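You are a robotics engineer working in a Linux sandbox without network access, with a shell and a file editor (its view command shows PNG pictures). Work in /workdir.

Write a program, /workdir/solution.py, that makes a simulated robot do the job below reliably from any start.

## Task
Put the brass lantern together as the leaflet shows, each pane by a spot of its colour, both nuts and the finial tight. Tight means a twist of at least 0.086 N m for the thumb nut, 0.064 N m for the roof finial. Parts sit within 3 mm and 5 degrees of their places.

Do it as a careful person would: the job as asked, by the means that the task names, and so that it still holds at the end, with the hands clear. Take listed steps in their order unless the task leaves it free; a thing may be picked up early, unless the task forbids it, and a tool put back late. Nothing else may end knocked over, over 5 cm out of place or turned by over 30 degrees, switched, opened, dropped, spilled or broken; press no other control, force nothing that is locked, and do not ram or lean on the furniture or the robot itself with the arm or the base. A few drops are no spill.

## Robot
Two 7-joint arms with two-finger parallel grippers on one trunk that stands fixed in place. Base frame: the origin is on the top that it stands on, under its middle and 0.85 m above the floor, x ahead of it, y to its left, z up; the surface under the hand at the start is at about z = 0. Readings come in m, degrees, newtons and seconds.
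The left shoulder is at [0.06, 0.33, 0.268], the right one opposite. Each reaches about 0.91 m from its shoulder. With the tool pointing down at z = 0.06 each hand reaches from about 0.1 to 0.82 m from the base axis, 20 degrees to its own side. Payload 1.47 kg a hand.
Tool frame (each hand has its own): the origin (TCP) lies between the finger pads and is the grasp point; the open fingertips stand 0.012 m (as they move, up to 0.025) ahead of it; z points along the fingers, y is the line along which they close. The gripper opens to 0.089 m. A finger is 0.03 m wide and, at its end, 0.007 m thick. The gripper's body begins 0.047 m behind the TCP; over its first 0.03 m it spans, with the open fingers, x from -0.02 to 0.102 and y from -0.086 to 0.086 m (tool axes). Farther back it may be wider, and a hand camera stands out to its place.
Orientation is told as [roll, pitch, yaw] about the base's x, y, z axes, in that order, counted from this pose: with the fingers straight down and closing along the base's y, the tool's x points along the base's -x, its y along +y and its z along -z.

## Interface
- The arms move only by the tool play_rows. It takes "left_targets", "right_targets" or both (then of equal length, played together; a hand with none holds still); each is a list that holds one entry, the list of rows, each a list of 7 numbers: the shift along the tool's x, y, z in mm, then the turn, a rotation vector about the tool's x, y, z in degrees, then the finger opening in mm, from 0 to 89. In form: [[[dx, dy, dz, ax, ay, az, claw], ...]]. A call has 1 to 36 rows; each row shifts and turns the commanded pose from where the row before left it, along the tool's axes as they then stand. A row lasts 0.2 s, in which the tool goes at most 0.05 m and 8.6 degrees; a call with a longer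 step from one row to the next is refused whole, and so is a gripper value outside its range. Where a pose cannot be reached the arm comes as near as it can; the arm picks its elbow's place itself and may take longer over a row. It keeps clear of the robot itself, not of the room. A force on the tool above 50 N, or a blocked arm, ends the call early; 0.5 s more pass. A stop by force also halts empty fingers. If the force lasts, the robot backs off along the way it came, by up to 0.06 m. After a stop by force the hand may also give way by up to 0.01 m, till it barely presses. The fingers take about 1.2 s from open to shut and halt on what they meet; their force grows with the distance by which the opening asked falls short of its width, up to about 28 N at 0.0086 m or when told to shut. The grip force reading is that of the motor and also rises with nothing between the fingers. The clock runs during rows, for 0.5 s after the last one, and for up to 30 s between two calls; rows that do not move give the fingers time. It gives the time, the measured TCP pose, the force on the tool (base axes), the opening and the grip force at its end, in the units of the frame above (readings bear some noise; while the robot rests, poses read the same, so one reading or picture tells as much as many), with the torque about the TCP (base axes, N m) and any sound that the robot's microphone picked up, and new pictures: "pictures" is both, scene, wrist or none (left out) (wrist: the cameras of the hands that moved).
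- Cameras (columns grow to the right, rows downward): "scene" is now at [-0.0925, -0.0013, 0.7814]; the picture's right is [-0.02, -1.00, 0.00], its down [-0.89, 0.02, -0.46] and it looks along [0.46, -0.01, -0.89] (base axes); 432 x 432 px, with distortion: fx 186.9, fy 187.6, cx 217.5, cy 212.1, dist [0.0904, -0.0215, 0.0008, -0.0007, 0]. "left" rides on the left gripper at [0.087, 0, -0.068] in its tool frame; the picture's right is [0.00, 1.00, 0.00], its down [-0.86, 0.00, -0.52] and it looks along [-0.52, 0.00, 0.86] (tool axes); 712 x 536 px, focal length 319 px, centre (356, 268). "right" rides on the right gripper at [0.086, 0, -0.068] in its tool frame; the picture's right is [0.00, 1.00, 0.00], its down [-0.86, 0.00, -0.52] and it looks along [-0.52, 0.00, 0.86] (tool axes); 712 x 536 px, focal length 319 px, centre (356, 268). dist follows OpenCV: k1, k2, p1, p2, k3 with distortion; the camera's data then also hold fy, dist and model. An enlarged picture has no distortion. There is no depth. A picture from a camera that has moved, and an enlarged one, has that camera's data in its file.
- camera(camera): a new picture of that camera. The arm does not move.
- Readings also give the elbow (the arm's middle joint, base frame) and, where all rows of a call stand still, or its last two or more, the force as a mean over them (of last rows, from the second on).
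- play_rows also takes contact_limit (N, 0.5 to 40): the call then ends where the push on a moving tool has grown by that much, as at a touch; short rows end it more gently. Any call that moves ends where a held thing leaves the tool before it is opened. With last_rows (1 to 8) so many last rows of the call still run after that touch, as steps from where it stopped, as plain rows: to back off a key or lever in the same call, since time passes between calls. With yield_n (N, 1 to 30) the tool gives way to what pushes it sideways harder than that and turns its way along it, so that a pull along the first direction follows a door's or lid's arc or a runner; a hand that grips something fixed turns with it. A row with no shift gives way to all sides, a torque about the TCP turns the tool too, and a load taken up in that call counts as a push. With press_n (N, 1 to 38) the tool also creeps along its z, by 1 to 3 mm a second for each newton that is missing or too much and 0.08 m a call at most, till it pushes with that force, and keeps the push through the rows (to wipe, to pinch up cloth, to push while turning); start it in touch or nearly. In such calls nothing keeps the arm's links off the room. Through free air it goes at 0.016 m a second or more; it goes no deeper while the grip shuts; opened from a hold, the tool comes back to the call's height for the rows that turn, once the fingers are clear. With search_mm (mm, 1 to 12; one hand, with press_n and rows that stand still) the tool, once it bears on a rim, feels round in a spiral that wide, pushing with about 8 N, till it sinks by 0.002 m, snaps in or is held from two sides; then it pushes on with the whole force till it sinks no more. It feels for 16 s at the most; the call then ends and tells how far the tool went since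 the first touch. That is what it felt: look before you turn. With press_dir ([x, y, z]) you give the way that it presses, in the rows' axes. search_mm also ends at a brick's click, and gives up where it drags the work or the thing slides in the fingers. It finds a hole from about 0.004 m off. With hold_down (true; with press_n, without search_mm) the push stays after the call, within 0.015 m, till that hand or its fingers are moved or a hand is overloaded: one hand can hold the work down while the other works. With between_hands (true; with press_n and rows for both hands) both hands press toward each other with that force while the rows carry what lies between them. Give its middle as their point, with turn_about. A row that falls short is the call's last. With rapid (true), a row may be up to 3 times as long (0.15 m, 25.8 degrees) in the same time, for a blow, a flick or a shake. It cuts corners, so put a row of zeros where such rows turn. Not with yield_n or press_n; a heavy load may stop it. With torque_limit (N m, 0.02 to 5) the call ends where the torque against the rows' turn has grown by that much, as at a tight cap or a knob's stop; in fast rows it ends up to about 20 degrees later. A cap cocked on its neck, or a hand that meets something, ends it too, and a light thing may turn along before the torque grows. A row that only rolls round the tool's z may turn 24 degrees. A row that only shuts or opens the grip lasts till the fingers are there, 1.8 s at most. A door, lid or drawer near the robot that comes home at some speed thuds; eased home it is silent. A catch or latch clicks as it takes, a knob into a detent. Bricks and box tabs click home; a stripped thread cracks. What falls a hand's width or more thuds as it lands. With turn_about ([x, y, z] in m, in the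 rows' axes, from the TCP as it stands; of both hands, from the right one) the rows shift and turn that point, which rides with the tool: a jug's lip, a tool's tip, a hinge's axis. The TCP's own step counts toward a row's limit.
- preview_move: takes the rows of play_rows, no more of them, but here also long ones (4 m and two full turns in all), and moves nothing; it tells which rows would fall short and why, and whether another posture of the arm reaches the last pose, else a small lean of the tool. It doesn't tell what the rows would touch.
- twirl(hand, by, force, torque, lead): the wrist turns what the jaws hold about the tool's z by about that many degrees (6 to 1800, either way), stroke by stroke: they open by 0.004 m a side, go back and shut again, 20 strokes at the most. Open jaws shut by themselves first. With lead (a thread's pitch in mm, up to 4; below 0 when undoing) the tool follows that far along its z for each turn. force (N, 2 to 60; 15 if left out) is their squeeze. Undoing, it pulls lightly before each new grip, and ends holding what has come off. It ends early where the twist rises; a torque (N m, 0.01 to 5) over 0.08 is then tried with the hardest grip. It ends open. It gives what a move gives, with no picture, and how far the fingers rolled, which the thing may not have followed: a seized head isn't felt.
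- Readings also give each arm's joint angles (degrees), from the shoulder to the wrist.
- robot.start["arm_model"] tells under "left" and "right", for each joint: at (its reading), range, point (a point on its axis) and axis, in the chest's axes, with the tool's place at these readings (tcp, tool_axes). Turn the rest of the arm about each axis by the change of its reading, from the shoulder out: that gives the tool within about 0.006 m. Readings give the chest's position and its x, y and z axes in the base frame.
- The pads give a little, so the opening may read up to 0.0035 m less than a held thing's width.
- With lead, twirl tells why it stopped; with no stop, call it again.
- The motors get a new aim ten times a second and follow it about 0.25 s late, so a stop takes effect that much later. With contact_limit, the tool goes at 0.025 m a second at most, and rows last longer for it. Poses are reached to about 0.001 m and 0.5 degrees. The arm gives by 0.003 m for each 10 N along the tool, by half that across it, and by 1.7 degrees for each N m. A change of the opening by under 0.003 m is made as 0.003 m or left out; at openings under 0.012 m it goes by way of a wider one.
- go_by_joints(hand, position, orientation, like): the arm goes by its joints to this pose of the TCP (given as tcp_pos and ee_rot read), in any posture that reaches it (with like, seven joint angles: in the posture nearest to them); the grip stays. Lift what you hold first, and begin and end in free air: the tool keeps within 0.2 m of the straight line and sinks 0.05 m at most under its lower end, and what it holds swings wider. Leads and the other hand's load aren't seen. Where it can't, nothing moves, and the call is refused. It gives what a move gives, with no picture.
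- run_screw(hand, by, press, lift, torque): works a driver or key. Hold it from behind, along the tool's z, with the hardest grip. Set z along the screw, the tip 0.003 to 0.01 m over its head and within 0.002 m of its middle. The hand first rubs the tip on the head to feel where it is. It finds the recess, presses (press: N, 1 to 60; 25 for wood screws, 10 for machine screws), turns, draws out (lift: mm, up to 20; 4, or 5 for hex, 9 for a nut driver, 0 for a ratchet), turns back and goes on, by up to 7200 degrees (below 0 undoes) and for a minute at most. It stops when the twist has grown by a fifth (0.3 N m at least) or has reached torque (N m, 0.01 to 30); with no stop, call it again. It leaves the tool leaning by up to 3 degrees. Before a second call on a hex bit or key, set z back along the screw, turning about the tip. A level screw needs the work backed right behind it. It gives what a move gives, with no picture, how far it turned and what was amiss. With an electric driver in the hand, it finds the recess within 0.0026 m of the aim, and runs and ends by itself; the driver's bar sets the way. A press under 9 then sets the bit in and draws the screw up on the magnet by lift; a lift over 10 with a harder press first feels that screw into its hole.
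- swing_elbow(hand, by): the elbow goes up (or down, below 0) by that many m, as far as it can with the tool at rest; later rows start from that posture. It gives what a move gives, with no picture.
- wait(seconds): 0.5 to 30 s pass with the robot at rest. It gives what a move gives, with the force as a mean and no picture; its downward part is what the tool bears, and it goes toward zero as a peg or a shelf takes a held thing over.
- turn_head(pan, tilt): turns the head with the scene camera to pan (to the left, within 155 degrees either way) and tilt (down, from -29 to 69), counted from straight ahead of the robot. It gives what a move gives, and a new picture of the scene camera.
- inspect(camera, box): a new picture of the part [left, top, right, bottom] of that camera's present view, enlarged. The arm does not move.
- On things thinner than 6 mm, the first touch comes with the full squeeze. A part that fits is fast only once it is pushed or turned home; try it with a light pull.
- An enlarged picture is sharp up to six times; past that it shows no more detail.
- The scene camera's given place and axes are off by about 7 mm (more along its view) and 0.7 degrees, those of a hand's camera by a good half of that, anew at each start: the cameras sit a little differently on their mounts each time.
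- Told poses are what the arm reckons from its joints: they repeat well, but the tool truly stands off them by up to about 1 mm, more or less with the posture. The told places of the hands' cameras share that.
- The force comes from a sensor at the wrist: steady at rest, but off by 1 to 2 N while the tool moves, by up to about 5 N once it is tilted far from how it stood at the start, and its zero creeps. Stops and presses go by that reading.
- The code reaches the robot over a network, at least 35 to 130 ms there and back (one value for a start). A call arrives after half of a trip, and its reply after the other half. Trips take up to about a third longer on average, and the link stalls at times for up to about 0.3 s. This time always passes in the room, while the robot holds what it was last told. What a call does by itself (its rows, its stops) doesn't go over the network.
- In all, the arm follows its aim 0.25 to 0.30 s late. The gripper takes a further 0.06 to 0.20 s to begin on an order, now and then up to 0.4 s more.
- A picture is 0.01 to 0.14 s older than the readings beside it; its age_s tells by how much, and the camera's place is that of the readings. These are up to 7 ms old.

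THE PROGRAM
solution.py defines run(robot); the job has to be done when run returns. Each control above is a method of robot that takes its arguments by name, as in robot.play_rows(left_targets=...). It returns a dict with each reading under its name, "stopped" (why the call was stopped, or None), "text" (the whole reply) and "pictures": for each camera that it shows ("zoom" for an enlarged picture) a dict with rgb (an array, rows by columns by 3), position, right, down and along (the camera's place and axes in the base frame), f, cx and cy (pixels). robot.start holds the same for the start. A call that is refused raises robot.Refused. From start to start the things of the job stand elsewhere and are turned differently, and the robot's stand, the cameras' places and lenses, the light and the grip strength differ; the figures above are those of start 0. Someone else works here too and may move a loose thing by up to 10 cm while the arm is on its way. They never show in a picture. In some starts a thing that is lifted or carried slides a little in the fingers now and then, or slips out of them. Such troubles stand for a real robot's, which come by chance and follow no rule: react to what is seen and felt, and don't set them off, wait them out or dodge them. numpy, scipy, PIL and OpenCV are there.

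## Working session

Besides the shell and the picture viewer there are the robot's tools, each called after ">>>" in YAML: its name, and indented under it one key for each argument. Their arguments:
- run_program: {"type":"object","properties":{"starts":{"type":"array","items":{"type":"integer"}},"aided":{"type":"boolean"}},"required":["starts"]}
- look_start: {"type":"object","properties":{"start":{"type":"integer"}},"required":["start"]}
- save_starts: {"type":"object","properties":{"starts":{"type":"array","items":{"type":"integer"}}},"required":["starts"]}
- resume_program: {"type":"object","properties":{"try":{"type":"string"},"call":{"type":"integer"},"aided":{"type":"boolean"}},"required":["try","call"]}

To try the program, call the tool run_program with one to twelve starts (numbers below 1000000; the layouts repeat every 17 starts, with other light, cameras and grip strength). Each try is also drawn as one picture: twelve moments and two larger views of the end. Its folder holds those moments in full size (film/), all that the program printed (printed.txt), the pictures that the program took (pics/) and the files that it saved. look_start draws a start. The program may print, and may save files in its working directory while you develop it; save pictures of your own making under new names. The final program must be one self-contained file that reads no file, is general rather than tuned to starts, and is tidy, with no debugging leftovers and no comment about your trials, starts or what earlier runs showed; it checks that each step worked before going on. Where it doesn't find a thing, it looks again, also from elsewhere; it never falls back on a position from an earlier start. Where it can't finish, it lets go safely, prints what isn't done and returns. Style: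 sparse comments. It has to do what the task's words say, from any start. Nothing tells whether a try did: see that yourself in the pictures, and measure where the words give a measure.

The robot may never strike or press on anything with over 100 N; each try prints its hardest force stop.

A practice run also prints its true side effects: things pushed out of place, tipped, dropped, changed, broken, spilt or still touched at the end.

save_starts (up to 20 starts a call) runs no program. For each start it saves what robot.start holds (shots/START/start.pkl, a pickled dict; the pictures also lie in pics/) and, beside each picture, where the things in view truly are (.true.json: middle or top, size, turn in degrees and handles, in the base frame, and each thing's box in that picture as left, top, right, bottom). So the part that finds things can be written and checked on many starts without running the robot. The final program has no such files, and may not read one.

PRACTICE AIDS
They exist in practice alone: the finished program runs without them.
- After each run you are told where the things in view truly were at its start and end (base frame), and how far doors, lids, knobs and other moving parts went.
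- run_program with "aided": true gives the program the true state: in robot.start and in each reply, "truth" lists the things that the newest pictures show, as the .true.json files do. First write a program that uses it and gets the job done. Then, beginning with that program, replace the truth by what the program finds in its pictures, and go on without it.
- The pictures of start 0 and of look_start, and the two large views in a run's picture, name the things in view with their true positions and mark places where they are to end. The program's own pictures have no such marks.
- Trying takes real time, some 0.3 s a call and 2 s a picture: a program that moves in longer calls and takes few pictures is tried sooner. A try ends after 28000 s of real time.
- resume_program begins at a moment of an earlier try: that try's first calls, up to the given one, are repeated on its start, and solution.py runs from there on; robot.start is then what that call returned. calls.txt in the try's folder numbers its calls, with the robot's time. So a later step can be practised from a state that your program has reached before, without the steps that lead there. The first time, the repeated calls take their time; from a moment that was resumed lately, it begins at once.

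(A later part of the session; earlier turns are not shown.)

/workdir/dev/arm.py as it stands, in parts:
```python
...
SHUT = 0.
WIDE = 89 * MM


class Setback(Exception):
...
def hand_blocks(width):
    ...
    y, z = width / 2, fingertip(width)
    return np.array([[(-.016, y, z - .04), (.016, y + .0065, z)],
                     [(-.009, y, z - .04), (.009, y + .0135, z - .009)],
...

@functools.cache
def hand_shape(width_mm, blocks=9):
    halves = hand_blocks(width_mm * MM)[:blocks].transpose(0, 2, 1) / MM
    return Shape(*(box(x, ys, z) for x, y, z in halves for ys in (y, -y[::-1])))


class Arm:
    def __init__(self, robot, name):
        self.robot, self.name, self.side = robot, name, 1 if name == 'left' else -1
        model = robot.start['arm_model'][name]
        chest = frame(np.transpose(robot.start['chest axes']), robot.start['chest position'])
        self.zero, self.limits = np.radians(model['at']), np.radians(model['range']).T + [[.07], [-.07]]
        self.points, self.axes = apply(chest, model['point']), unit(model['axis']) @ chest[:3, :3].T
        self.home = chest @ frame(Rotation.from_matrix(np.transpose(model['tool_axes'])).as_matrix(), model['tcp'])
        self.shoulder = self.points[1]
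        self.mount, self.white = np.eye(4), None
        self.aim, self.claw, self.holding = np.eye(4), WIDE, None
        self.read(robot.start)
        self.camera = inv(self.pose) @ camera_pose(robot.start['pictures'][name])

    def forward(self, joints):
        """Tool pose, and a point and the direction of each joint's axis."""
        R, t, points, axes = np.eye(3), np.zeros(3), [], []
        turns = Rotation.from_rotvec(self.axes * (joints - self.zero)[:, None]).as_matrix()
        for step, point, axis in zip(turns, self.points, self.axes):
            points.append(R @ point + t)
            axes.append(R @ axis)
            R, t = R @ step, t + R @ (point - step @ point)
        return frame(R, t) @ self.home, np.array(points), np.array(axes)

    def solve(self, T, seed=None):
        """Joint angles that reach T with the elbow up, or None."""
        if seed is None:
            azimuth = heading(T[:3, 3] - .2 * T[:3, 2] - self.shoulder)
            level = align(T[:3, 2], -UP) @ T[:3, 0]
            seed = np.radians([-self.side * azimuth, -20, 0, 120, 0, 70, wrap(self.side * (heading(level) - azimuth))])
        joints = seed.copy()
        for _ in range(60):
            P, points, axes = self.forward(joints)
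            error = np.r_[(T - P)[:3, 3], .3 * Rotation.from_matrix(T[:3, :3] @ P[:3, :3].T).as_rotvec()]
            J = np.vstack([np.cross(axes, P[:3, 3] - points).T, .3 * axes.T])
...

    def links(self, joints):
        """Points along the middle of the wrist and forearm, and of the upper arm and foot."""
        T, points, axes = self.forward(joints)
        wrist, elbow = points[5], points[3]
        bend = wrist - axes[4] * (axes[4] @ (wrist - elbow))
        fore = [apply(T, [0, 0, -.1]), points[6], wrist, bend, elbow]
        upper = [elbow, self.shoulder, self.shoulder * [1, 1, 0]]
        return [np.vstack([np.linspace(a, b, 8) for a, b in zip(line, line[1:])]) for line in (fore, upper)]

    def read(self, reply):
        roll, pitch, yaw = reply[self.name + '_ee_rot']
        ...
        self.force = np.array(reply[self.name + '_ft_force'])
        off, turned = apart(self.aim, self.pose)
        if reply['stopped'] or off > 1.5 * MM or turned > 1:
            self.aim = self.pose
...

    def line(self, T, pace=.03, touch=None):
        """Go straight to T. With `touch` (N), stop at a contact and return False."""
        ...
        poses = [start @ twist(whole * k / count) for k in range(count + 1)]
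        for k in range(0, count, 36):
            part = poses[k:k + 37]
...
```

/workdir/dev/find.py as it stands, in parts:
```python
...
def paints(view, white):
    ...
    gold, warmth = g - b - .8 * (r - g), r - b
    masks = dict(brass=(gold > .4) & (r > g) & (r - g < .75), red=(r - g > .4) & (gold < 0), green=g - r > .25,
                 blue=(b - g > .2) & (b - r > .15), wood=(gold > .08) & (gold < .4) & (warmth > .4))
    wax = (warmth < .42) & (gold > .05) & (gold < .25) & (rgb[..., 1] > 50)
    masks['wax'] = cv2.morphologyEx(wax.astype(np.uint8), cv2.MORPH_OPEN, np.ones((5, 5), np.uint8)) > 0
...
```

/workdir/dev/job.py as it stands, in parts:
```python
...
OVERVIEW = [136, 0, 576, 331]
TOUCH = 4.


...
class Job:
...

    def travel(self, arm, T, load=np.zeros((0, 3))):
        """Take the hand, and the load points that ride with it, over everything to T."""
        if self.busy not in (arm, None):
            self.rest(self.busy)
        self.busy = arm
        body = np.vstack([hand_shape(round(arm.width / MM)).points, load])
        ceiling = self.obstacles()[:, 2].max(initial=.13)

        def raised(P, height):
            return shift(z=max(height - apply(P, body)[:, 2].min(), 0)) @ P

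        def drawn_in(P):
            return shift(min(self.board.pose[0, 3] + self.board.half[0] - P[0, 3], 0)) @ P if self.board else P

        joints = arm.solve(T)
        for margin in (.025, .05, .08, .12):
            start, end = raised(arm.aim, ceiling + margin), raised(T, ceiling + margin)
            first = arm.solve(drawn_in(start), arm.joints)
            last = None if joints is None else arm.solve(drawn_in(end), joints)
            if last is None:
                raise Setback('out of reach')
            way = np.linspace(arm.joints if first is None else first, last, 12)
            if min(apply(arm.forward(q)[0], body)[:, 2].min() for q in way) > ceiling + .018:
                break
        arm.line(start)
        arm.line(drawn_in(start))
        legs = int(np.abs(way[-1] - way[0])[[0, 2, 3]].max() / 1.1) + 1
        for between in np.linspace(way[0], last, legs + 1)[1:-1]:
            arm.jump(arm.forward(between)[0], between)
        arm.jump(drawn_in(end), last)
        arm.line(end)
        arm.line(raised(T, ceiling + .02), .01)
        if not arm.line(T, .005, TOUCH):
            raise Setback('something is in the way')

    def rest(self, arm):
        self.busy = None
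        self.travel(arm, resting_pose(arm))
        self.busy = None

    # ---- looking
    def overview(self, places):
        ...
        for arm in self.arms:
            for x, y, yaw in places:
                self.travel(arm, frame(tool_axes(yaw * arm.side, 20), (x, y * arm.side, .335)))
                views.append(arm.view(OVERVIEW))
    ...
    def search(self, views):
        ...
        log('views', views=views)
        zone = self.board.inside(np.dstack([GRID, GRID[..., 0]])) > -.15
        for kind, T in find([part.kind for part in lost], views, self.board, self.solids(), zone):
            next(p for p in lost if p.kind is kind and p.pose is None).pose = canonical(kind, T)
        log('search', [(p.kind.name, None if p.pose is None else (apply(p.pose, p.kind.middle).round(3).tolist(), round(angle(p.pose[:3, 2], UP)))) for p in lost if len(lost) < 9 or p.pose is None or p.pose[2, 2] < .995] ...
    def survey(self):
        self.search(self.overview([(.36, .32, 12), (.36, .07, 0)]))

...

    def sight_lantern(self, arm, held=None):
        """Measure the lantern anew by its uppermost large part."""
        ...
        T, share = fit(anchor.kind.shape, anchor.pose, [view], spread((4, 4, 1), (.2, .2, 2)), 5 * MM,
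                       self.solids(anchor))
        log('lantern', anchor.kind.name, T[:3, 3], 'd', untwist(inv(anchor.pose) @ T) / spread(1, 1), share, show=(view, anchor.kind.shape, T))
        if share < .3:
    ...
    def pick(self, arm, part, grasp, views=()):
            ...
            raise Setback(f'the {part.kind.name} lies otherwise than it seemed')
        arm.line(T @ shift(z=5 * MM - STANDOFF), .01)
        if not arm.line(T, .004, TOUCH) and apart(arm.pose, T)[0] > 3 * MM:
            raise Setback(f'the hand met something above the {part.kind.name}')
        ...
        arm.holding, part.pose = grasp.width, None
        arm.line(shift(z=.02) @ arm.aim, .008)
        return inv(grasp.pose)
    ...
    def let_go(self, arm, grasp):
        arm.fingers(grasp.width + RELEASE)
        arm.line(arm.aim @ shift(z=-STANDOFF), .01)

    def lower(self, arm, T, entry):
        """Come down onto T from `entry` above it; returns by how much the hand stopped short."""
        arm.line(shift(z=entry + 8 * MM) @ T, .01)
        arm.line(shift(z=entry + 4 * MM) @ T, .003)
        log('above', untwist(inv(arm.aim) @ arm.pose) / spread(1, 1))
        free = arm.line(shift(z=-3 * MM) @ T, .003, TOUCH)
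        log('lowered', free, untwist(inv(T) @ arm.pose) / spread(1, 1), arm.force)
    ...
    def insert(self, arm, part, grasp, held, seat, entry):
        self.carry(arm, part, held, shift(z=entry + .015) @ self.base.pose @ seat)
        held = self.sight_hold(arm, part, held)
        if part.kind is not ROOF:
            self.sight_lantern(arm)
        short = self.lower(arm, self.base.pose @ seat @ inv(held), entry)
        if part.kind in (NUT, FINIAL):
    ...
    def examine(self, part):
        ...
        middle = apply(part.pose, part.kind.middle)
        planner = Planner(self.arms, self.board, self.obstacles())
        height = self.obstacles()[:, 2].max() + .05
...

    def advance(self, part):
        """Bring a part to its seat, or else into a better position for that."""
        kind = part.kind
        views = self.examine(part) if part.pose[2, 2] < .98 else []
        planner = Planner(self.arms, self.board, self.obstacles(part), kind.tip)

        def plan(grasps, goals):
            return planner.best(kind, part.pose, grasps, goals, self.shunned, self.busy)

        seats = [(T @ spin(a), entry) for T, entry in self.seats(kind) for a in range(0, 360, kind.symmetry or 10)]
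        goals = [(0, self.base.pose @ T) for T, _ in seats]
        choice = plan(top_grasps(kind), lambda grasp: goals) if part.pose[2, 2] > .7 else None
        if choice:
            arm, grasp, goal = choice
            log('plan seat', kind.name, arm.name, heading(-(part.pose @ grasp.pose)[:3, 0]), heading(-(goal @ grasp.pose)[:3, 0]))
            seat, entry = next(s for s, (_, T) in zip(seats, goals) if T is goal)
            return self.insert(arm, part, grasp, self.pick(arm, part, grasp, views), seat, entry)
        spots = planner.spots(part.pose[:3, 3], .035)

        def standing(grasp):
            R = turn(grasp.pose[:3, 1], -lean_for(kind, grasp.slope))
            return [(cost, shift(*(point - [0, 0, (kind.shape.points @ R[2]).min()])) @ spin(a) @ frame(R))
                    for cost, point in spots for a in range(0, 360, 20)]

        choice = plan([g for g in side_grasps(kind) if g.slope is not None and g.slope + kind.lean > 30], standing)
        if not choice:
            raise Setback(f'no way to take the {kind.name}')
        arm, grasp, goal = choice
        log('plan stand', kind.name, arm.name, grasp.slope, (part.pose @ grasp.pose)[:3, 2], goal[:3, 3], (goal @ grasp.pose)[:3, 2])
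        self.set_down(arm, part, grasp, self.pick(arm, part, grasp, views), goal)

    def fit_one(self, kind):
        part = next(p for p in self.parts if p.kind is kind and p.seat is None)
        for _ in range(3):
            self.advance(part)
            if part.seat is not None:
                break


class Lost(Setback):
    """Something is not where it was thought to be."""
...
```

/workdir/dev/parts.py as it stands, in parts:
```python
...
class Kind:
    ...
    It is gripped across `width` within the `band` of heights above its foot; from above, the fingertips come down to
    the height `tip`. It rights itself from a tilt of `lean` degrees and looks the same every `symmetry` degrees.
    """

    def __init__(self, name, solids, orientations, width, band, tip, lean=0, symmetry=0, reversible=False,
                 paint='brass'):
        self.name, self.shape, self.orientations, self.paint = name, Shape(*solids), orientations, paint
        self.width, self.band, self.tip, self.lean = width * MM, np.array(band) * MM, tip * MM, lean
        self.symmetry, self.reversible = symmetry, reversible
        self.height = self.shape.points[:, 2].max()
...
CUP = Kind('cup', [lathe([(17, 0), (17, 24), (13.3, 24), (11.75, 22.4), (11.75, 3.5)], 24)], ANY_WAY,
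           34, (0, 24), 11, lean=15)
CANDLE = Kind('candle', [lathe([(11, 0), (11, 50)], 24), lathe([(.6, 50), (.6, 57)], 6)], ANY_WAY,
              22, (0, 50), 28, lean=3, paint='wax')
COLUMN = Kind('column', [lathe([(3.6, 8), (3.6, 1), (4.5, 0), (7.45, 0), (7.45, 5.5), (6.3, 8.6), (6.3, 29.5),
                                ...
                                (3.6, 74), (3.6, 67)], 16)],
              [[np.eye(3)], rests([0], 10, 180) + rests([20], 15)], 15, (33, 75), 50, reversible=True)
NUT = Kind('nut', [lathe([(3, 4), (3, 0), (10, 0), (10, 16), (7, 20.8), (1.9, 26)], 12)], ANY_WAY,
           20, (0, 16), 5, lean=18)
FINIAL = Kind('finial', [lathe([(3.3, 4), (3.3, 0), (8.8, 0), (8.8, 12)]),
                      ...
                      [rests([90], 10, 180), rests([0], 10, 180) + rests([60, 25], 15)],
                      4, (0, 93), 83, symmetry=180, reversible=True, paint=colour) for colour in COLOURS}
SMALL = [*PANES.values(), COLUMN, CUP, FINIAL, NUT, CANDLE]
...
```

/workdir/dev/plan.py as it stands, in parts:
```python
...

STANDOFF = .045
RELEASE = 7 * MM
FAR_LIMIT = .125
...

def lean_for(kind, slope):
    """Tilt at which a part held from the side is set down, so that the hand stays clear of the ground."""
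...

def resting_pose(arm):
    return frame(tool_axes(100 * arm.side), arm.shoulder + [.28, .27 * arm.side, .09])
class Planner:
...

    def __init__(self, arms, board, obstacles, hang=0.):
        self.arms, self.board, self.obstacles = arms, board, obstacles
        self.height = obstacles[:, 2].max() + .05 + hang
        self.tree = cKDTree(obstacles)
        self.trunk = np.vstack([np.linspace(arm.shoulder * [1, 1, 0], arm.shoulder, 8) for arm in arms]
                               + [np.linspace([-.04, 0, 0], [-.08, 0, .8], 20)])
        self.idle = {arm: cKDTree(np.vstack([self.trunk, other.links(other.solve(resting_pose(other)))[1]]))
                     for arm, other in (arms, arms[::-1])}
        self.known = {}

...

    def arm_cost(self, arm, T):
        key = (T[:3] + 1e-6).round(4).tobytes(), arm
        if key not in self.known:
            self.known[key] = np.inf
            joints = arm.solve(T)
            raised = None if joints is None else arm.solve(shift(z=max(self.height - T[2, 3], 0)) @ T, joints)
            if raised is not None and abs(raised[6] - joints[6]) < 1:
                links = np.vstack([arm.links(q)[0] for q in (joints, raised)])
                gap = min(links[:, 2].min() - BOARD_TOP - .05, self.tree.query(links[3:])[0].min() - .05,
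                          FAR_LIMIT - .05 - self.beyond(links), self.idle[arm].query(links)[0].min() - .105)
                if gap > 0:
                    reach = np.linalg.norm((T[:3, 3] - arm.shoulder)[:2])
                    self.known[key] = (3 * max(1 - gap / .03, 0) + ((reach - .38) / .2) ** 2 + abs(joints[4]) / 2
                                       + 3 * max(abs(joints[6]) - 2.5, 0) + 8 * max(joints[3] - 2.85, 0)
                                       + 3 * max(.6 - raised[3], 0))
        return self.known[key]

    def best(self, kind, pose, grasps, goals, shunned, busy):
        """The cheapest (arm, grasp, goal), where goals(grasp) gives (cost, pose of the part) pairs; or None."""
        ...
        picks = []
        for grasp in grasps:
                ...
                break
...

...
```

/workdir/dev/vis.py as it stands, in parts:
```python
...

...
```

```bash
cd /workdir/dev
python - <<'EOF'
import re
s=open('find.py').read()
s=s.replace("""red=(r - g > .4) & (gold < 0), green=g - r > .25,
                 blue=(b - g > .2) & (b - r > .15), wood""","""red=(r - g > .4) & (gold < 0),
                 green=(g - r > .06) & (g - b > .12), blue=(b - g > .12) & (b - r > .1),
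                 wood""")
open('find.py','w').write(s)
s=open('plan.py').read()
a=s.index("@functools.cache\ndef top_grasps"); b=s.index("def lean_for")
s=s[:a]+'''@functools.cache
def top_grasps(kind):
    if kind is CROWN:
        places = [side(k) @ shift(PANE_CIRCLE) @ spin(a) for k in range(6) for a in (90, -90)]
    else:
        places = [spin(a) for a in range(0, 360, 180 if kind in PANES.values() else 15)]
    back = shift(z=-fingertip(kind.width - 2 * MM))
    return [Grasp(P @ shift(z=kind.tip + PAD * np.sin(np.radians(abs(tilt)))) @ frame(turn([0, 1, 0], tilt) @ DOWN) @ back,
                  kind.width, cost + abs(tilt) / 10, slack=slack * MM)
            for P in places for tilt in (0, 10, -10, 16, -16, 25, -25) if abs(tilt) <= kind.tilt
            for slack, cost in ((7, 0), (3.5, 2))]


def side_grasps(kind, pose, board):
    """Grasps across a part that lies at this pose with its x axis up, each as deep as the ground allows."""
    grasps, reach = [], fingertip(kind.width)
    line = np.outer(np.arange(*kind.band, MM), UP)
    for slope, roll, (slack, extra) in itertools.product((-30, -15, 0, 10, 15, 20, 30, 35), (0, -12, 12, -24, 24),
                                                         ((6, 0), (3.5, 2))):
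        R = turn(UP, roll) @ turn([0, 1, 0], -90 - slope)
        pads = np.vstack([hand_shape(round(kind.width / MM + 2 * gap), 2).points for gap in (0, slack)])
        lean, options = turn([0, 1, 0], -lean_for(kind, slope)) @ turn(UP, -roll), []
        for along in np.arange(-.01, kind.height + .02, MM):
            T = frame(R, (0, 0, along)) @ shift(z=-reach)
            corners = apply(pose @ T, pads)
            T = T @ shift(z=min(((corners[:, 2] - board.level(corners, MM)).min() - 1.5 * MM) / -(pose @ T)[2, 2], .012))
            x, _, z = apply(inv(T), line).T
            touched = line[(np.abs(x) < PAD - MM) & (z < reach - 1.5 * MM), 2]
            if len(touched) > 5:
                stands = (apply(T, pads) @ lean[2]).min() > (kind.shape.points @ lean[2]).min() + 2.5 * MM
                stands = stands and slope + kind.lean > 30
                options.append((not stands, abs(touched.mean() - kind.band.mean()) / .01 + 8 / len(touched), along, T))
        if options:
            lies, cost, _, T = min(options)
            grasps += [Grasp(T @ spin(flip), kind.width, cost + extra + abs(roll) / 10, None if flip or lies else slope,
                             slack * MM) for flip in (0, 180)]
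    return grasps


'''+s[b:]
s=s.replace('''def resting_pose(arm):''','''def raised(T, by):
    """The hand drawn up by that much: back along its fingers, unless they lie flat."""
    way = -T[:3, 2] if T[2, 2] < -.72 else UP
    return shift(*way * max(by, 0) / way[2]) @ T


def resting_pose(arm):''')
a=s.index("        self.idle = "); b=s.index("        self.known = {}")
s=s[:a]+'''        self.idle = {arm: cKDTree(np.linspace(other.shoulder - [0, 0, .04], other.shoulder + [0, 0, .3], 12))
                     for arm, other in (arms, arms[::-1])}
'''+s[b:]
a=s.index("    def arm_cost"); b=s.index("    def spots")
s=s[:a]+'''    def arm_cost(self, arm, T):
        key = (T[:3] + 1e-6).round(4).tobytes(), arm
        if key not in self.known:
            self.known[key] = np.inf
            low = arm.solve(T)
            high = None if low is None else arm.solve(raised(T, self.height - T[2, 3]), low)
            if high is not None and abs(high[6] - low[6]) < 1:
                links = np.vstack([arm.links(q) for q in (low, high)])
                gap = min(links[:, 2].min() - BOARD_TOP - .05, self.tree.query(links[3:])[0].min() - .05,
                          FAR_LIMIT - .05 - self.beyond(links), self.idle[arm].query(links)[0].min() - .185,
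                          self.pole.query(links)[0].min() - .12)
                if gap > 0:
                    reach = np.linalg.norm((T[:3, 3] - arm.shoulder)[:2])
                    self.known[key] = (3 * max(1 - gap / .03, 0) + ((reach - .38) / .2) ** 2 + abs(low[4]) / 2
                                       + 3 * max(abs(low[6]) - 2.5, 0) + 8 * max(low[3] - 2.85, 0)
                                       + 3 * max(.6 - high[3], 0))
        return self.known[key] + sum(5 for other, P in self.shunned if other is arm and near(P, T, .02, 12))

    def goal(self, arm, grasp, goals, limit=np.inf):
        """Cost and index of the cheapest of the (cost, pose of the part) goals."""
        choice = None
        for index, (cost, pose) in enumerate(goals):
            T = pose @ grasp.pose
            if cost < limit:
                cost += self.hand_cost(T, grasp.width, grasp.width + RELEASE)
            if cost < limit:
                cost += self.arm_cost(arm, T)
            if cost < limit:
                limit, choice = cost, index
        return limit, choice

    def pick(self, kind, pose, grasps, goals, busy):
        """The cheapest (arm, grasp) for which one of goals(grasp) can be reached, or None."""
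        cloud = apply(pose, kind.shape.cloud)
        own = cloud[kind.shape.cloud[:, 2] > kind.tip + .01] if kind is BASE else cloud[:0]
        picks = []
        for grasp in grasps:
            T = pose @ grasp.pose
            cost = grasp.cost + self.hand_cost(T, grasp.width, grasp.opening, own)
            way = (raised(T, 1) - T)[:3, 3]
            if cost < np.inf and min(self.tree.query(cloud[::4] + [0, 0, LIFT] + way * up, distance_upper_bound=.01)[0].min()
                                     for up in np.arange(.01, .13, .015)) > 4 * MM:
                picks += [(cost + self.arm_cost(arm, T) + .5 * (arm is not busy), arm, grasp) for arm in self.arms]
        least, choice = np.inf, None
        for cost, arm, grasp in sorted(picks, key=lambda p: p[0]):
            if cost + 1.5 >= least:
                break
            rest, index = self.goal(arm, grasp, goals(grasp), least - cost)
            if index is not None:
                least, choice = cost + rest, (arm, grasp)
        return choice

'''+s[b:]
s=s.replace("def __init__(self, arms, board, obstacles, hang=0.):\n        self.arms, self.board, self.obstacles = arms, board, obstacles","def __init__(self, arms, board, obstacles, shunned, hang=0.):\n        self.arms, self.board, self.obstacles, self.shunned = arms, board, obstacles, shunned")
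s=s.replace('''        self.trunk = np.vstack([np.linspace(arm.shoulder * [1, 1, 0], arm.shoulder, 8) for arm in arms]
                               + [np.linspace([-.04, 0, 0], [-.08, 0, .8], 20)])
''','''        self.pole = cKDTree(np.linspace([-.04, 0, 0], [-.08, 0, .8], 20))
        self.trunk = np.vstack([self.pole.data, *(np.linspace(arm.shoulder * [1, 1, 0], arm.shoulder, 8) for arm in arms)])
''')
s=s.replace("STANDOFF = .045\n","STANDOFF, LIFT = .045, .02\n")
open('plan.py','w').write(s)

s=open('arm.py').read()
a=s.index("    def links"); b=s.index("    def read")
s=s[:a]+'''    def links(self, joints):
        """Points along the middle of the wrist and the forearm."""
        T, points, axes = self.forward(joints)
        wrist, elbow = points[5], points[3]
        line = [apply(T, [0, 0, -.1]), points[6], wrist, wrist - axes[4] * (axes[4] @ (wrist - elbow)), elbow]
        return np.vstack([np.linspace(a, b, 8) for a, b in zip(line, line[1:])])

'''+s[b:]
s=s.replace("WIDE = 89 * MM\n","WIDE = 89 * MM\nPAD = 16 * MM\n").replace("(-.016, y, z - .04), (.016, y + .0065, z)","(-PAD, y, z - .04), (PAD, y + .0065, z)")
s=s.replace("""        off, turned = apart(self.aim, self.pose)
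        if reply['stopped'] or off > 1.5 * MM or turned > 1:""","""        if reply['stopped'] or not near(self.aim, self.pose, 1.5 * MM, 1):""")
open('arm.py','w').write(s)

s=open('vis.py').read()
s=s.replace('''def align(a, b):''','''def near(A, B, distance, degrees=180):
    off, turned = apart(A, B)
    return off < distance and turned <= degrees


def align(a, b):''')
open('vis.py','w').write(s)

s=open('parts.py').read()
s=s.replace("orientations, width, band, tip, lean=0, symmetry=0, reversible=False,\n                 paint='brass'):","orientations, width, band, tip, tilt=0, lean=0, symmetry=0, reversible=False,\n                 paint='brass'):")
s=s.replace("self.symmetry, self.reversible = symmetry, reversible","self.tilt, self.symmetry, self.reversible = tilt, symmetry, reversible")
s=s.replace("the height `tip`. It rights","the height `tip`, leaning by `tilt` degrees at most. It rights")
s=s.replace("34, (0, 24), 11, lean=15)","34, (0, 24), 10, tilt=16, lean=15)").replace("22, (0, 50), 28, lean=3,","22, (0, 50), 28, tilt=25, lean=3,").replace("15, (33, 75), 50, reversible","15, (33, 75), 54, tilt=25, reversible").replace("20, (0, 16), 5, lean=18)","20, (0, 16), 5, lean=22)").replace("4, (0, 93), 83, symmetry","4, (0, 93), 84, tilt=16, symmetry")
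open('parts.py','w').write(s)
EOF
grep -n "near" plan.py job.py find.py | head -20; python t_pane.py 1;  python t_pane.py 3
```

```text
plan.py:105:                near = self.obstacles[self.tree.query_ball_point(apply(T, [.02, 0, -.06]), .17)]
plan.py:106:                gap = min(clearance(T, opening, np.vstack([near, own])), clearance(T, opening, self.trunk) - .07)
plan.py:128:        return self.known[key] + sum(5 for other, P in self.shunned if other is arm and near(P, T, .02, 12))
plan.py:164:    def spots(self, near, room, count=14):
plan.py:165:        """Free places on the board as (cost, point), the roomy and near ones first."""
plan.py:169:        cost = np.linalg.norm(points - near, axis=1) / .3 + 3 * np.maximum(1 - (free - room) / .04, 0)
('red pane', array([ 0.2668, -0.2238,  0.0613]), np.float64(0.6256906977402497), np.float64(0.7916569744901915))
('red pane', array([ 0.1836, -0.2948,  0.0584]), np.float64(0.607162492797951), np.float64(0.8129242249831302))
('blue pane', array([ 0.1869, -0.2203,  0.0565]), np.float64(0.5639538247302591), np.float64(0.8088000850249761))
('blue pane', array([ 0.2661, -0.2963,  0.0639]), np.float64(0.6812873398222177), np.float64(0.6674587643276488))
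('green pane', array([ 0.2237, -0.2956,  0.0589]), np.float64(0.5453164742348169), np.float64(0.8051652107861755))
('green pane', array([ 0.2269, -0.221 ,  0.0593]), np.float64(0.5449751143669194), np.float64(0.7737706346095213))
('green pane', array([ 0.2388, -0.1449,  0.0608]), np.float64(0.6840679902410801), np.float64(0.8138266442434435))
('green pane', array([ 0.2387, -0.1448,  0.0601]), np.float64(0.6673527271541906), np.float64(0.0))
('green pane', array([ 0.2389, -0.0705,  0.0622]), np.float64(0.6511404384812052), np.float64(0.829258141712621))
('red pane', array([ 0.199 , -0.1454,  0.0615]), np.float64(0.5879367586862605), np.float64(0.850371391377594))
('red pane', array([ 0.1989, -0.1453,  0.0579]), np.float64(0.576557627547696), np.float64(0.0))
('blue pane', array([ 0.1991, -0.0706,  0.0533]), np.float64(0.5719353534976424), np.float64(0.7327693766531916))
('blue pane', array([0.0964, 0.3765, 0.0465]), np.float64(0.4936856563493943), np.float64(0.5731528895391368))
('red pane', array([ 0.1999, -0.1514,  0.0635]), np.float64(0.37698533597440437), np.float64(0.0024452269170579027))
```

View /workdir/pics/a.png

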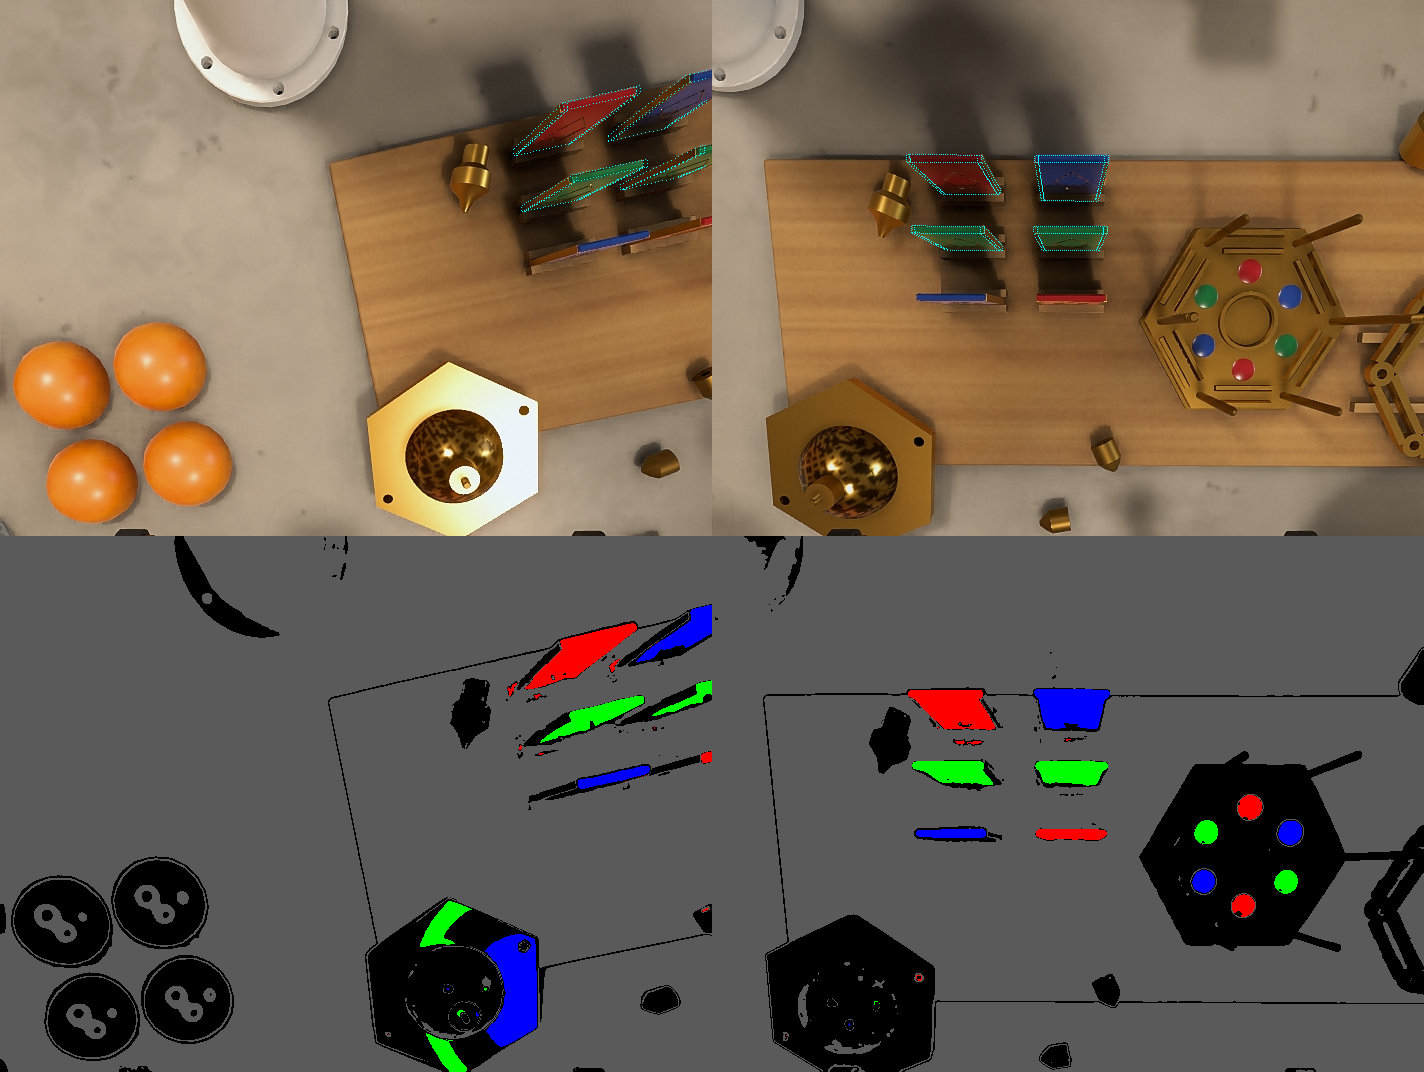

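```bash
cd /workdir/dev; python - <<'EOF'
s=open('find.py').read()
s=s.replace("""    wax = (warmth""","""    for colour in COLOURS:
        masks[colour] &= rgb.min(2) < 150
    wax = (warmth""")
open('find.py','w').write(s)
s=open('plan.py').read()
s=s.replace("near = self.obstacles[","close = self.obstacles[").replace("np.vstack([near, own])","np.vstack([close, own])").replace("def spots(self, near, room","def spots(self, origin, room").replace("points - near, axis","points - origin, axis")
open('plan.py','w').write(s)

s=open('job.py').read()
a=s.index("    def travel"); b=s.index("    def rest")
s=s[:a]+'''    def travel(self, arm, T, load=np.zeros((0, 3))):
        """Take the hand, and the load points that ride with it, over everything to T."""
        self.employ(arm)
        body = np.vstack([hand_shape(round(arm.width / MM)).points, load])
        ceiling = self.obstacles()[:, 2].max(initial=.13)

        def above(P, margin):
            return raised(P, ceiling + margin - apply(P, body)[:, 2].min())

        def drawn_in(P):
            return shift(min(self.board.pose[0, 3] + self.board.half[0] - P[0, 3], 0)) @ P if self.board else P

        try:
            joints = arm.solve(T)
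            for margin in (.025, .05, .08, .12):
                start, end = above(arm.aim, margin), above(T, margin)
                first = arm.solve(drawn_in(start), arm.joints)
                last = None if joints is None else arm.solve(drawn_in(end), joints)
                if last is None:
                    raise Setback('out of reach')
                way = np.linspace(arm.joints if first is None else first, last, 12)
                if min(apply(arm.forward(q)[0], body)[:, 2].min() for q in way) > ceiling + .018:
                    break
            arm.line(start, drawn_in(start))
            legs = int(np.abs(way[-1] - way[0])[[0, 2, 3]].max() / 1.1) + 1
            for between in np.linspace(way[0], last, legs + 1)[1:-1]:
                arm.jump(arm.forward(between)[0], between)
            arm.jump(drawn_in(end), last)
            arm.line(end, above(T, .02))
            if not arm.line(T, pace=.005, touch=TOUCH):
                raise Setback('something is in the way')
        except Setback:
            self.shunned.append((arm, T))
            raise

    def employ(self, arm):
        """Get the other arm out of this one's way."""
        if self.busy not in (arm, None):
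            self.rest(self.busy)
        self.busy = arm

'''+s[b:]
s=s.replace("""            for x, y, yaw in places:
                self.travel(arm, frame(tool_axes(yaw * arm.side, 20), (x, y * arm.side, .335)))""","""            for x, y, yaw, pitch in places:
                self.travel(arm, frame(tool_axes(yaw * arm.side, pitch), (x, y * arm.side, .335)))""")
s=s.replace("[(.36, .32, 12), (.36, .07, 0)]","LOOKOUTS[0]")
s=s.replace("TOUCH = 4.\n","LOOKOUTS = [[(.36, .32, 12, 20), (.29, .08, 180, 10)], [(.29, .3, 180, 10), (.36, .1, 0, 20)]]\nTOUCH = 4.\n")
s=s.replace("""        zone = self.board.inside(np.dstack([GRID, GRID[..., 0]])) > -.15
""","""        zone = self.board.inside(np.dstack([GRID, GRID[..., 0]])) > -.15
        zone &= np.all([np.linalg.norm(GRID - arm.shoulder[:2], axis=2) > .075 for arm in self.arms], axis=0)
""")
s=s.replace("""        if self.busy not in (arm, None):
            self.rest(self.busy)
        arm.fingers(grasp.opening)
        planned = part.pose @ grasp.pose
        self.travel(arm, planned @ shift(z=-STANDOFF))""","""        self.employ(arm)
        arm.fingers(grasp.opening)
        planned = part.pose @ grasp.pose
        self.travel(arm, planned @ shift(z=-STANDOFF), apply(inv(grasp.pose), part.kind.shape.points))""")
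s=s.replace("arm.line(T @ shift(z=5 * MM - STANDOFF), .01)","arm.line(T @ shift(z=5 * MM - STANDOFF), pace=.01)").replace("arm.line(T, .004, TOUCH)","arm.line(T, pace=.004, touch=TOUCH)").replace("arm.line(shift(z=.02) @ arm.aim, .008)","arm.line(shift(z=LIFT) @ arm.aim, pace=.008)").replace("shift(z=-STANDOFF), .01)","shift(z=-STANDOFF), pace=.01)")
s=s.replace("""        arm.line(shift(z=entry + 8 * MM) @ T, .01)
        arm.line(shift(z=entry + 4 * MM) @ T, .003)
""","""        arm.line(shift(z=entry + 8 * MM) @ T, shift(z=entry + 4 * MM) @ T, pace=.006)
""").replace("arm.line(shift(z=-3 * MM) @ T, .003, TOUCH)","arm.line(shift(z=-3 * MM) @ T, pace=.003, touch=TOUCH)")
s=s.replace("""        self.carry(arm, part, held, shift(z=entry + .015) @ self.base.pose @ seat)
        held = self.sight_hold(arm, part, held)
        if part.kind is not ROOF:
            self.sight_lantern(arm)
""","""        above = shift(z=entry + .015) @ self.base.pose @ seat
        if part.kind is ROOF:
            aside = (above @ inv(held))[:3, 0] * -.1
            self.carry(arm, part, held, shift(*aside + .1 * UP) @ above)
            self.sight_lantern(arm, [(ROOF.shape, arm.pose @ held)])
            arm.line(shift(*aside) @ above @ inv(held), above @ inv(held), pace=.015)
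        else:
            self.carry(arm, part, held, above)
        held = self.sight_hold(arm, part, held)
        if part.kind is not ROOF:
            self.sight_lantern(arm)
""")
s=s.replace("def sight_lantern(self, arm, held=None):","def sight_lantern(self, arm, blockers=()):").replace("""                       self.solids(anchor))
        log('lantern'""","""                       [*self.solids(anchor), *blockers])
        log('lantern'""")
s=s.replace("Planner(self.arms, self.board, self.obstacles())","Planner(self.arms, self.board, self.obstacles(), self.shunned)")
a=s.index("    def advance"); b=s.index("class Lost")
s=s[:a]+'''    def advance(self, part):
        """Bring a part to its seat, or else into a better position for that."""
        kind = part.kind
        views = self.examine(part) if part.pose[2, 2] < .98 else []
        planner = Planner(self.arms, self.board, self.obstacles(part), self.shunned, kind.tip)
        seats = [(T @ spin(a), entry) for T, entry in self.seats(kind) for a in range(0, 360, kind.symmetry or 15)]
        goals = [(0, self.base.pose @ T) for T, _ in seats]
        choice = planner.pick(kind, part.pose, top_grasps(kind), lambda _: goals, self.busy) if part.pose[2, 2] > .7 else None
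        if choice:
            arm, grasp = choice
            seat, entry = seats[planner.goal(arm, grasp, goals)[1]]
            log('plan seat', kind.name, arm.name, heading(-(part.pose @ grasp.pose)[:3, 0]), heading(-(self.base.pose @ seat @ grasp.pose)[:3, 0]), 'tilt', angle(grasp.pose[:3, 2], -UP))
            return self.insert(arm, part, grasp, self.pick(arm, part, grasp, views), seat, entry)
        spots = planner.spots(part.pose[:3, 3], .035)
        grasps = side_grasps(kind, part.pose, self.board)

        def standing(grasp):
            R = turn(grasp.pose[:3, 1], -lean_for(kind, grasp.slope))
            return [(cost, shift(*(point - [0, 0, (kind.shape.points @ R[2]).min()])) @ spin(a) @ frame(R))
                    for cost, point in spots for a in range(0, 360, 20)]

        lying = [(cost + planner.room(T, kind), T) for cost, point in spots for a in range(0, 360, 30)
                 for T in [self.board.rest(kind, turn(UP, a) @ turn([0, 1, 0], -90), point[:2])]]
        for usable, places in (([g for g in grasps if g.slope is not None], standing), (grasps, lambda _: lying)):
            choice = planner.pick(kind, part.pose, usable, places, self.busy)
            if choice:
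                arm, grasp = choice
                goal = places(grasp)[planner.goal(arm, grasp, places(grasp))[1]][1]
                log('plan move', kind.name, arm.name, grasp.slope, (part.pose @ grasp.pose)[:3, 2], goal[:3, 3], goal[:3, 2], (goal @ grasp.pose)[:3, 2])
                return self.set_down(arm, part, grasp, self.pick(arm, part, grasp, views), goal)
        raise Setback(f'no way to take the {kind.name}')

    def fit_one(self, kind):
        part = max((p for p in self.parts if p.kind is kind and p.seat is None),
                   key=lambda p: min(np.linalg.norm((p.pose[:3, 3] - arm.shoulder)[:2]) for arm in self.arms))
        for _ in range(3):
            self.advance(part)
            if part.seat is not None:
                break


'''+s[b:]
open('job.py','w').write(s)

s=open('plan.py').read()
s=s.replace('''    def spots(self''','''    def room(self, pose, kind):
        """Cost of taking a part that lies at this pose from the side of its top."""
        T = pose @ shift(.03, 0, kind.height) @ frame(turn([0, 1, 0], -125))
        return self.hand_cost(T, kind.width, kind.width + .012) + min(self.arm_cost(arm, T) for arm in self.arms)

    def spots(self''')
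open('plan.py','w').write(s)

s=open('arm.py').read()
a=s.index("    def line"); b=s.index("        for k in range(0, count, 36)")
s=s[:a]+'''    def line(self, *targets, pace=.03, touch=None):
        """Go straight from target to target. With `touch` (N), stop at a contact and return False."""
        poses = [self.aim]
        for T in targets:
            start, whole = poses[-1], untwist(inv(poses[-1]) @ T)
            count = int(max(np.linalg.norm(whole[:3]) / pace, np.degrees(np.linalg.norm(whole[3:])) / 7) + .99)
            poses += [start @ twist(whole * (k + 1) / count) for k in range(count)]
'''+s[b:].replace("range(0, count, 36)","range(0, len(poses) - 1, 36)")
open('arm.py','w').write(s)
EOF
cat > t_plan.py <<'EOF'
from dbg import *
from job import *
class Fake:
    Refused=Exception; start=None
def pick(self,arm,part,grasp,views=()): return inv(grasp.pose)
def insert(self,arm,part,grasp,held,seat,entry): part.seat=seat; part.pose=self.base.pose@seat; self.busy=arm
def set_down(self,arm,part,grasp,held,goal):
    R = align(goal[:3, 2], UP) @ goal[:3, :3] if goal[2, 2] > .8 else goal[:3, :3]
    part.pose = canonical(part.kind, self.board.rest(part.kind, R, apply(goal, part.kind.middle * [1, 1, goal[2, 2] < .8])[:2])); self.busy=arm
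Job.pick=pick; Job.insert=insert; Job.set_down=set_down; Job.examine=lambda s,p:[]
for f in sys.argv[1:]:
    job=load(Fake(),f); print('==',f, [p.kind.name for p in job.parts if p.pose is None])
    job.parts=[p for p in job.parts if p.pose is not None]
    for kind in STEPS:
        if not [p for p in job.parts if p.kind is kind and p.seat is None]: continue
        ST['t']=time.process_time()
        try: job.fit_one(kind)
        except Setback as e:
            print('!!',e); part=[p for p in job.parts if p.kind is kind and p.seat is None][0]; part.seat=job.seats(kind)[0][0]; part.pose=job.base.pose@part.seat
EOF
python t_plan.py ../runs/011_start0/state0108.pkl ../runs/013_start{1,6}/state*.pkl
```

```text
== ../runs/011_start0/state0108.pkl ['green pane']
108/1 plan seat cup right -177.6 -149.9 tilt 0.0001146 
108/4 plan seat candle left 110.9 90.13 tilt 0.0001146 
108/9 plan seat column right -83.38 -29.87 tilt 0.0001146 
108/13 plan seat column right 128.7 -89.85 tilt 10 
108/17 plan seat column left -170.3 105.1 tilt 16 
108/20 plan seat column left 120.7 90.08 tilt 25 
108/22 plan seat column left -179.9 135.1 tilt 25 
108/24 plan seat column left -169.3 120.1 tilt 25 
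108/26 plan seat crown left 89.84 150.1 tilt 0.0001146 
108/26 plan seat red pane left 95.47 90.13 tilt 0.0001146 
108/27 plan seat green pane left 90.61 150.1 tilt 0.0001146 
108/27 plan seat blue pane right -84.85 -149.9 tilt 0.0001146 
108/27 plan seat red pane right 91.12 90.13 tilt 0.0001146 
108/27 plan seat blue pane left 90.7 -149.9 tilt 0.0001146 
108/27 plan seat roof right -92.18 -14.87 tilt 0.0001146 
!! no way to take the nut
108/33 plan move nut right 10 [-0.1164 -0.0266 -0.9928] [0.3515 -0.2720 0.0157] [-0.0650 -0.3689 0.9272] [-0.1473 -0.8352 -0.5299] 
108/33 plan seat nut right 50 -74.87 tilt 0.0001146 
!! no way to take the finial
== ../runs/013_start1/state0112.pkl ['green pane']
112/43 plan seat cup right 2.89 -74.51 tilt 0.0001146 
112/45 plan seat candle right -62.71 135.5 tilt 10 
112/49 plan seat column right -93.6 -134.5 tilt 0.0001146 
112/51 plan seat column right -93.59 -14.51 tilt 0.0001146 
112/54 plan seat column right -66.86 105.5 tilt 0.0001146 
112/60 plan seat column right -154.6 -179.5 tilt 0.0001146 
112/66 plan seat column right 114.8 0.4818 tilt 10 
112/72 plan seat column right 114.9 15.47 tilt 25 
112/77 plan seat crown right -90.76 -134.5 tilt 0.0001146 
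112/78 plan seat red pane right -90.22 -14.51 tilt 0.0001146 
112/78 plan seat green pane right -90.74 -134.5 tilt 0.0001146 
112/79 plan seat blue pane right -90.97 105.5 tilt 0.0001146 
!! no way to take the red pane
112/83 plan seat blue pane right -90.45 -74.52 tilt 16 
112/83 plan seat roof right 87.2 -149.5 tilt 0.0001146 
112/84 plan move nut right None [-0.0098 0.1070 -0.9942] [0.2033 0.0118 0.0220] [0.8660 0.5000 0.0000] [0.0 0.0 -1.0] 
112/84 plan move nut right 10 [-0.1504 -0.0868 -0.9848] [0.2154 0.0683 0.0157] [-0.3746 0.0000 0.9272] [-0.8480 0.0000 -0.5299] 
112/84 plan seat nut right 15 -179.5 tilt 0.0001146 
!! no way to take the nut
!! no way to take the finial
== ../runs/013_start6/state0113.pkl []
113/101 plan seat cup left 126.4 30.26 tilt 0.0001146 
113/102 plan move candle left 35 [-0.0029 -0.5581 -0.8298] [0.3330 0.3380 0.0120] [0.0 0.0 1.0] [-0.1422 -0.8067 -0.5736] 
113/102 plan seat candle left 51.87 90.26 tilt 0.0001146 
113/110 plan seat column right -94.37 150.3 tilt 0.0001146 
113/113 plan seat column right 119.7 -89.76 tilt 10 
113/117 plan seat column left -176.6 90.3 tilt 16 
113/120 plan seat column left 120.9 105.3 tilt 25 
113/123 plan seat column left 170.2 135.3 tilt 25 
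113/124 plan seat column left -168.8 120.3 tilt 25 
113/126 plan seat crown left 30.33 90.26 tilt 0.0001146 
113/126 plan seat red pane left 88.66 90.26 tilt 0.0001146 
113/126 plan seat green pane left 89.97 150.3 tilt 0.0001146 
113/126 plan seat blue pane left 89.36 -149.7 tilt 0.0001146 
113/127 plan seat red pane left 90.4 90.24 tilt 10 
113/127 plan seat green pane left 90.22 150.3 tilt 0.0001146 
113/127 plan seat blue pane left 90.15 30.26 tilt 0.0001146 
113/127 plan seat roof right -94.52 165.3 tilt 0.0001146 
113/128 plan move nut right 10 [0.1415 0.1375 -0.9803] [0.3530 -0.2620 0.0157] [-0.0650 0.3689 0.9272] [-0.1473 0.8352 -0.5299] 
113/128 plan seat nut right 55 90.26 tilt 0.0001146 
113/133 plan move nut right 10 [0.0755 0.0050 -0.9971] [0.3530 -0.2820 0.0157] [0.0650 -0.3689 0.9272] [0.1473 -0.8352 -0.5299] 
113/133 plan seat nut right -50 -89.74 tilt 0.0001146 
!! no way to take the finial
```

```bash
cd /workdir; cat > solution.py <<'EOF'
import sys; sys.path.insert(0,'/workdir/dev')
from dbg import *
def run(robot):
    job=J.Job(Proxy(robot))
    try:
        job.get_ready(); save(job)
        for k in J.STEPS:
            job.fit_one(k); save(job)
    except Exception: print(traceback.format_exc())
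EOF
```

```text
(no output)
```

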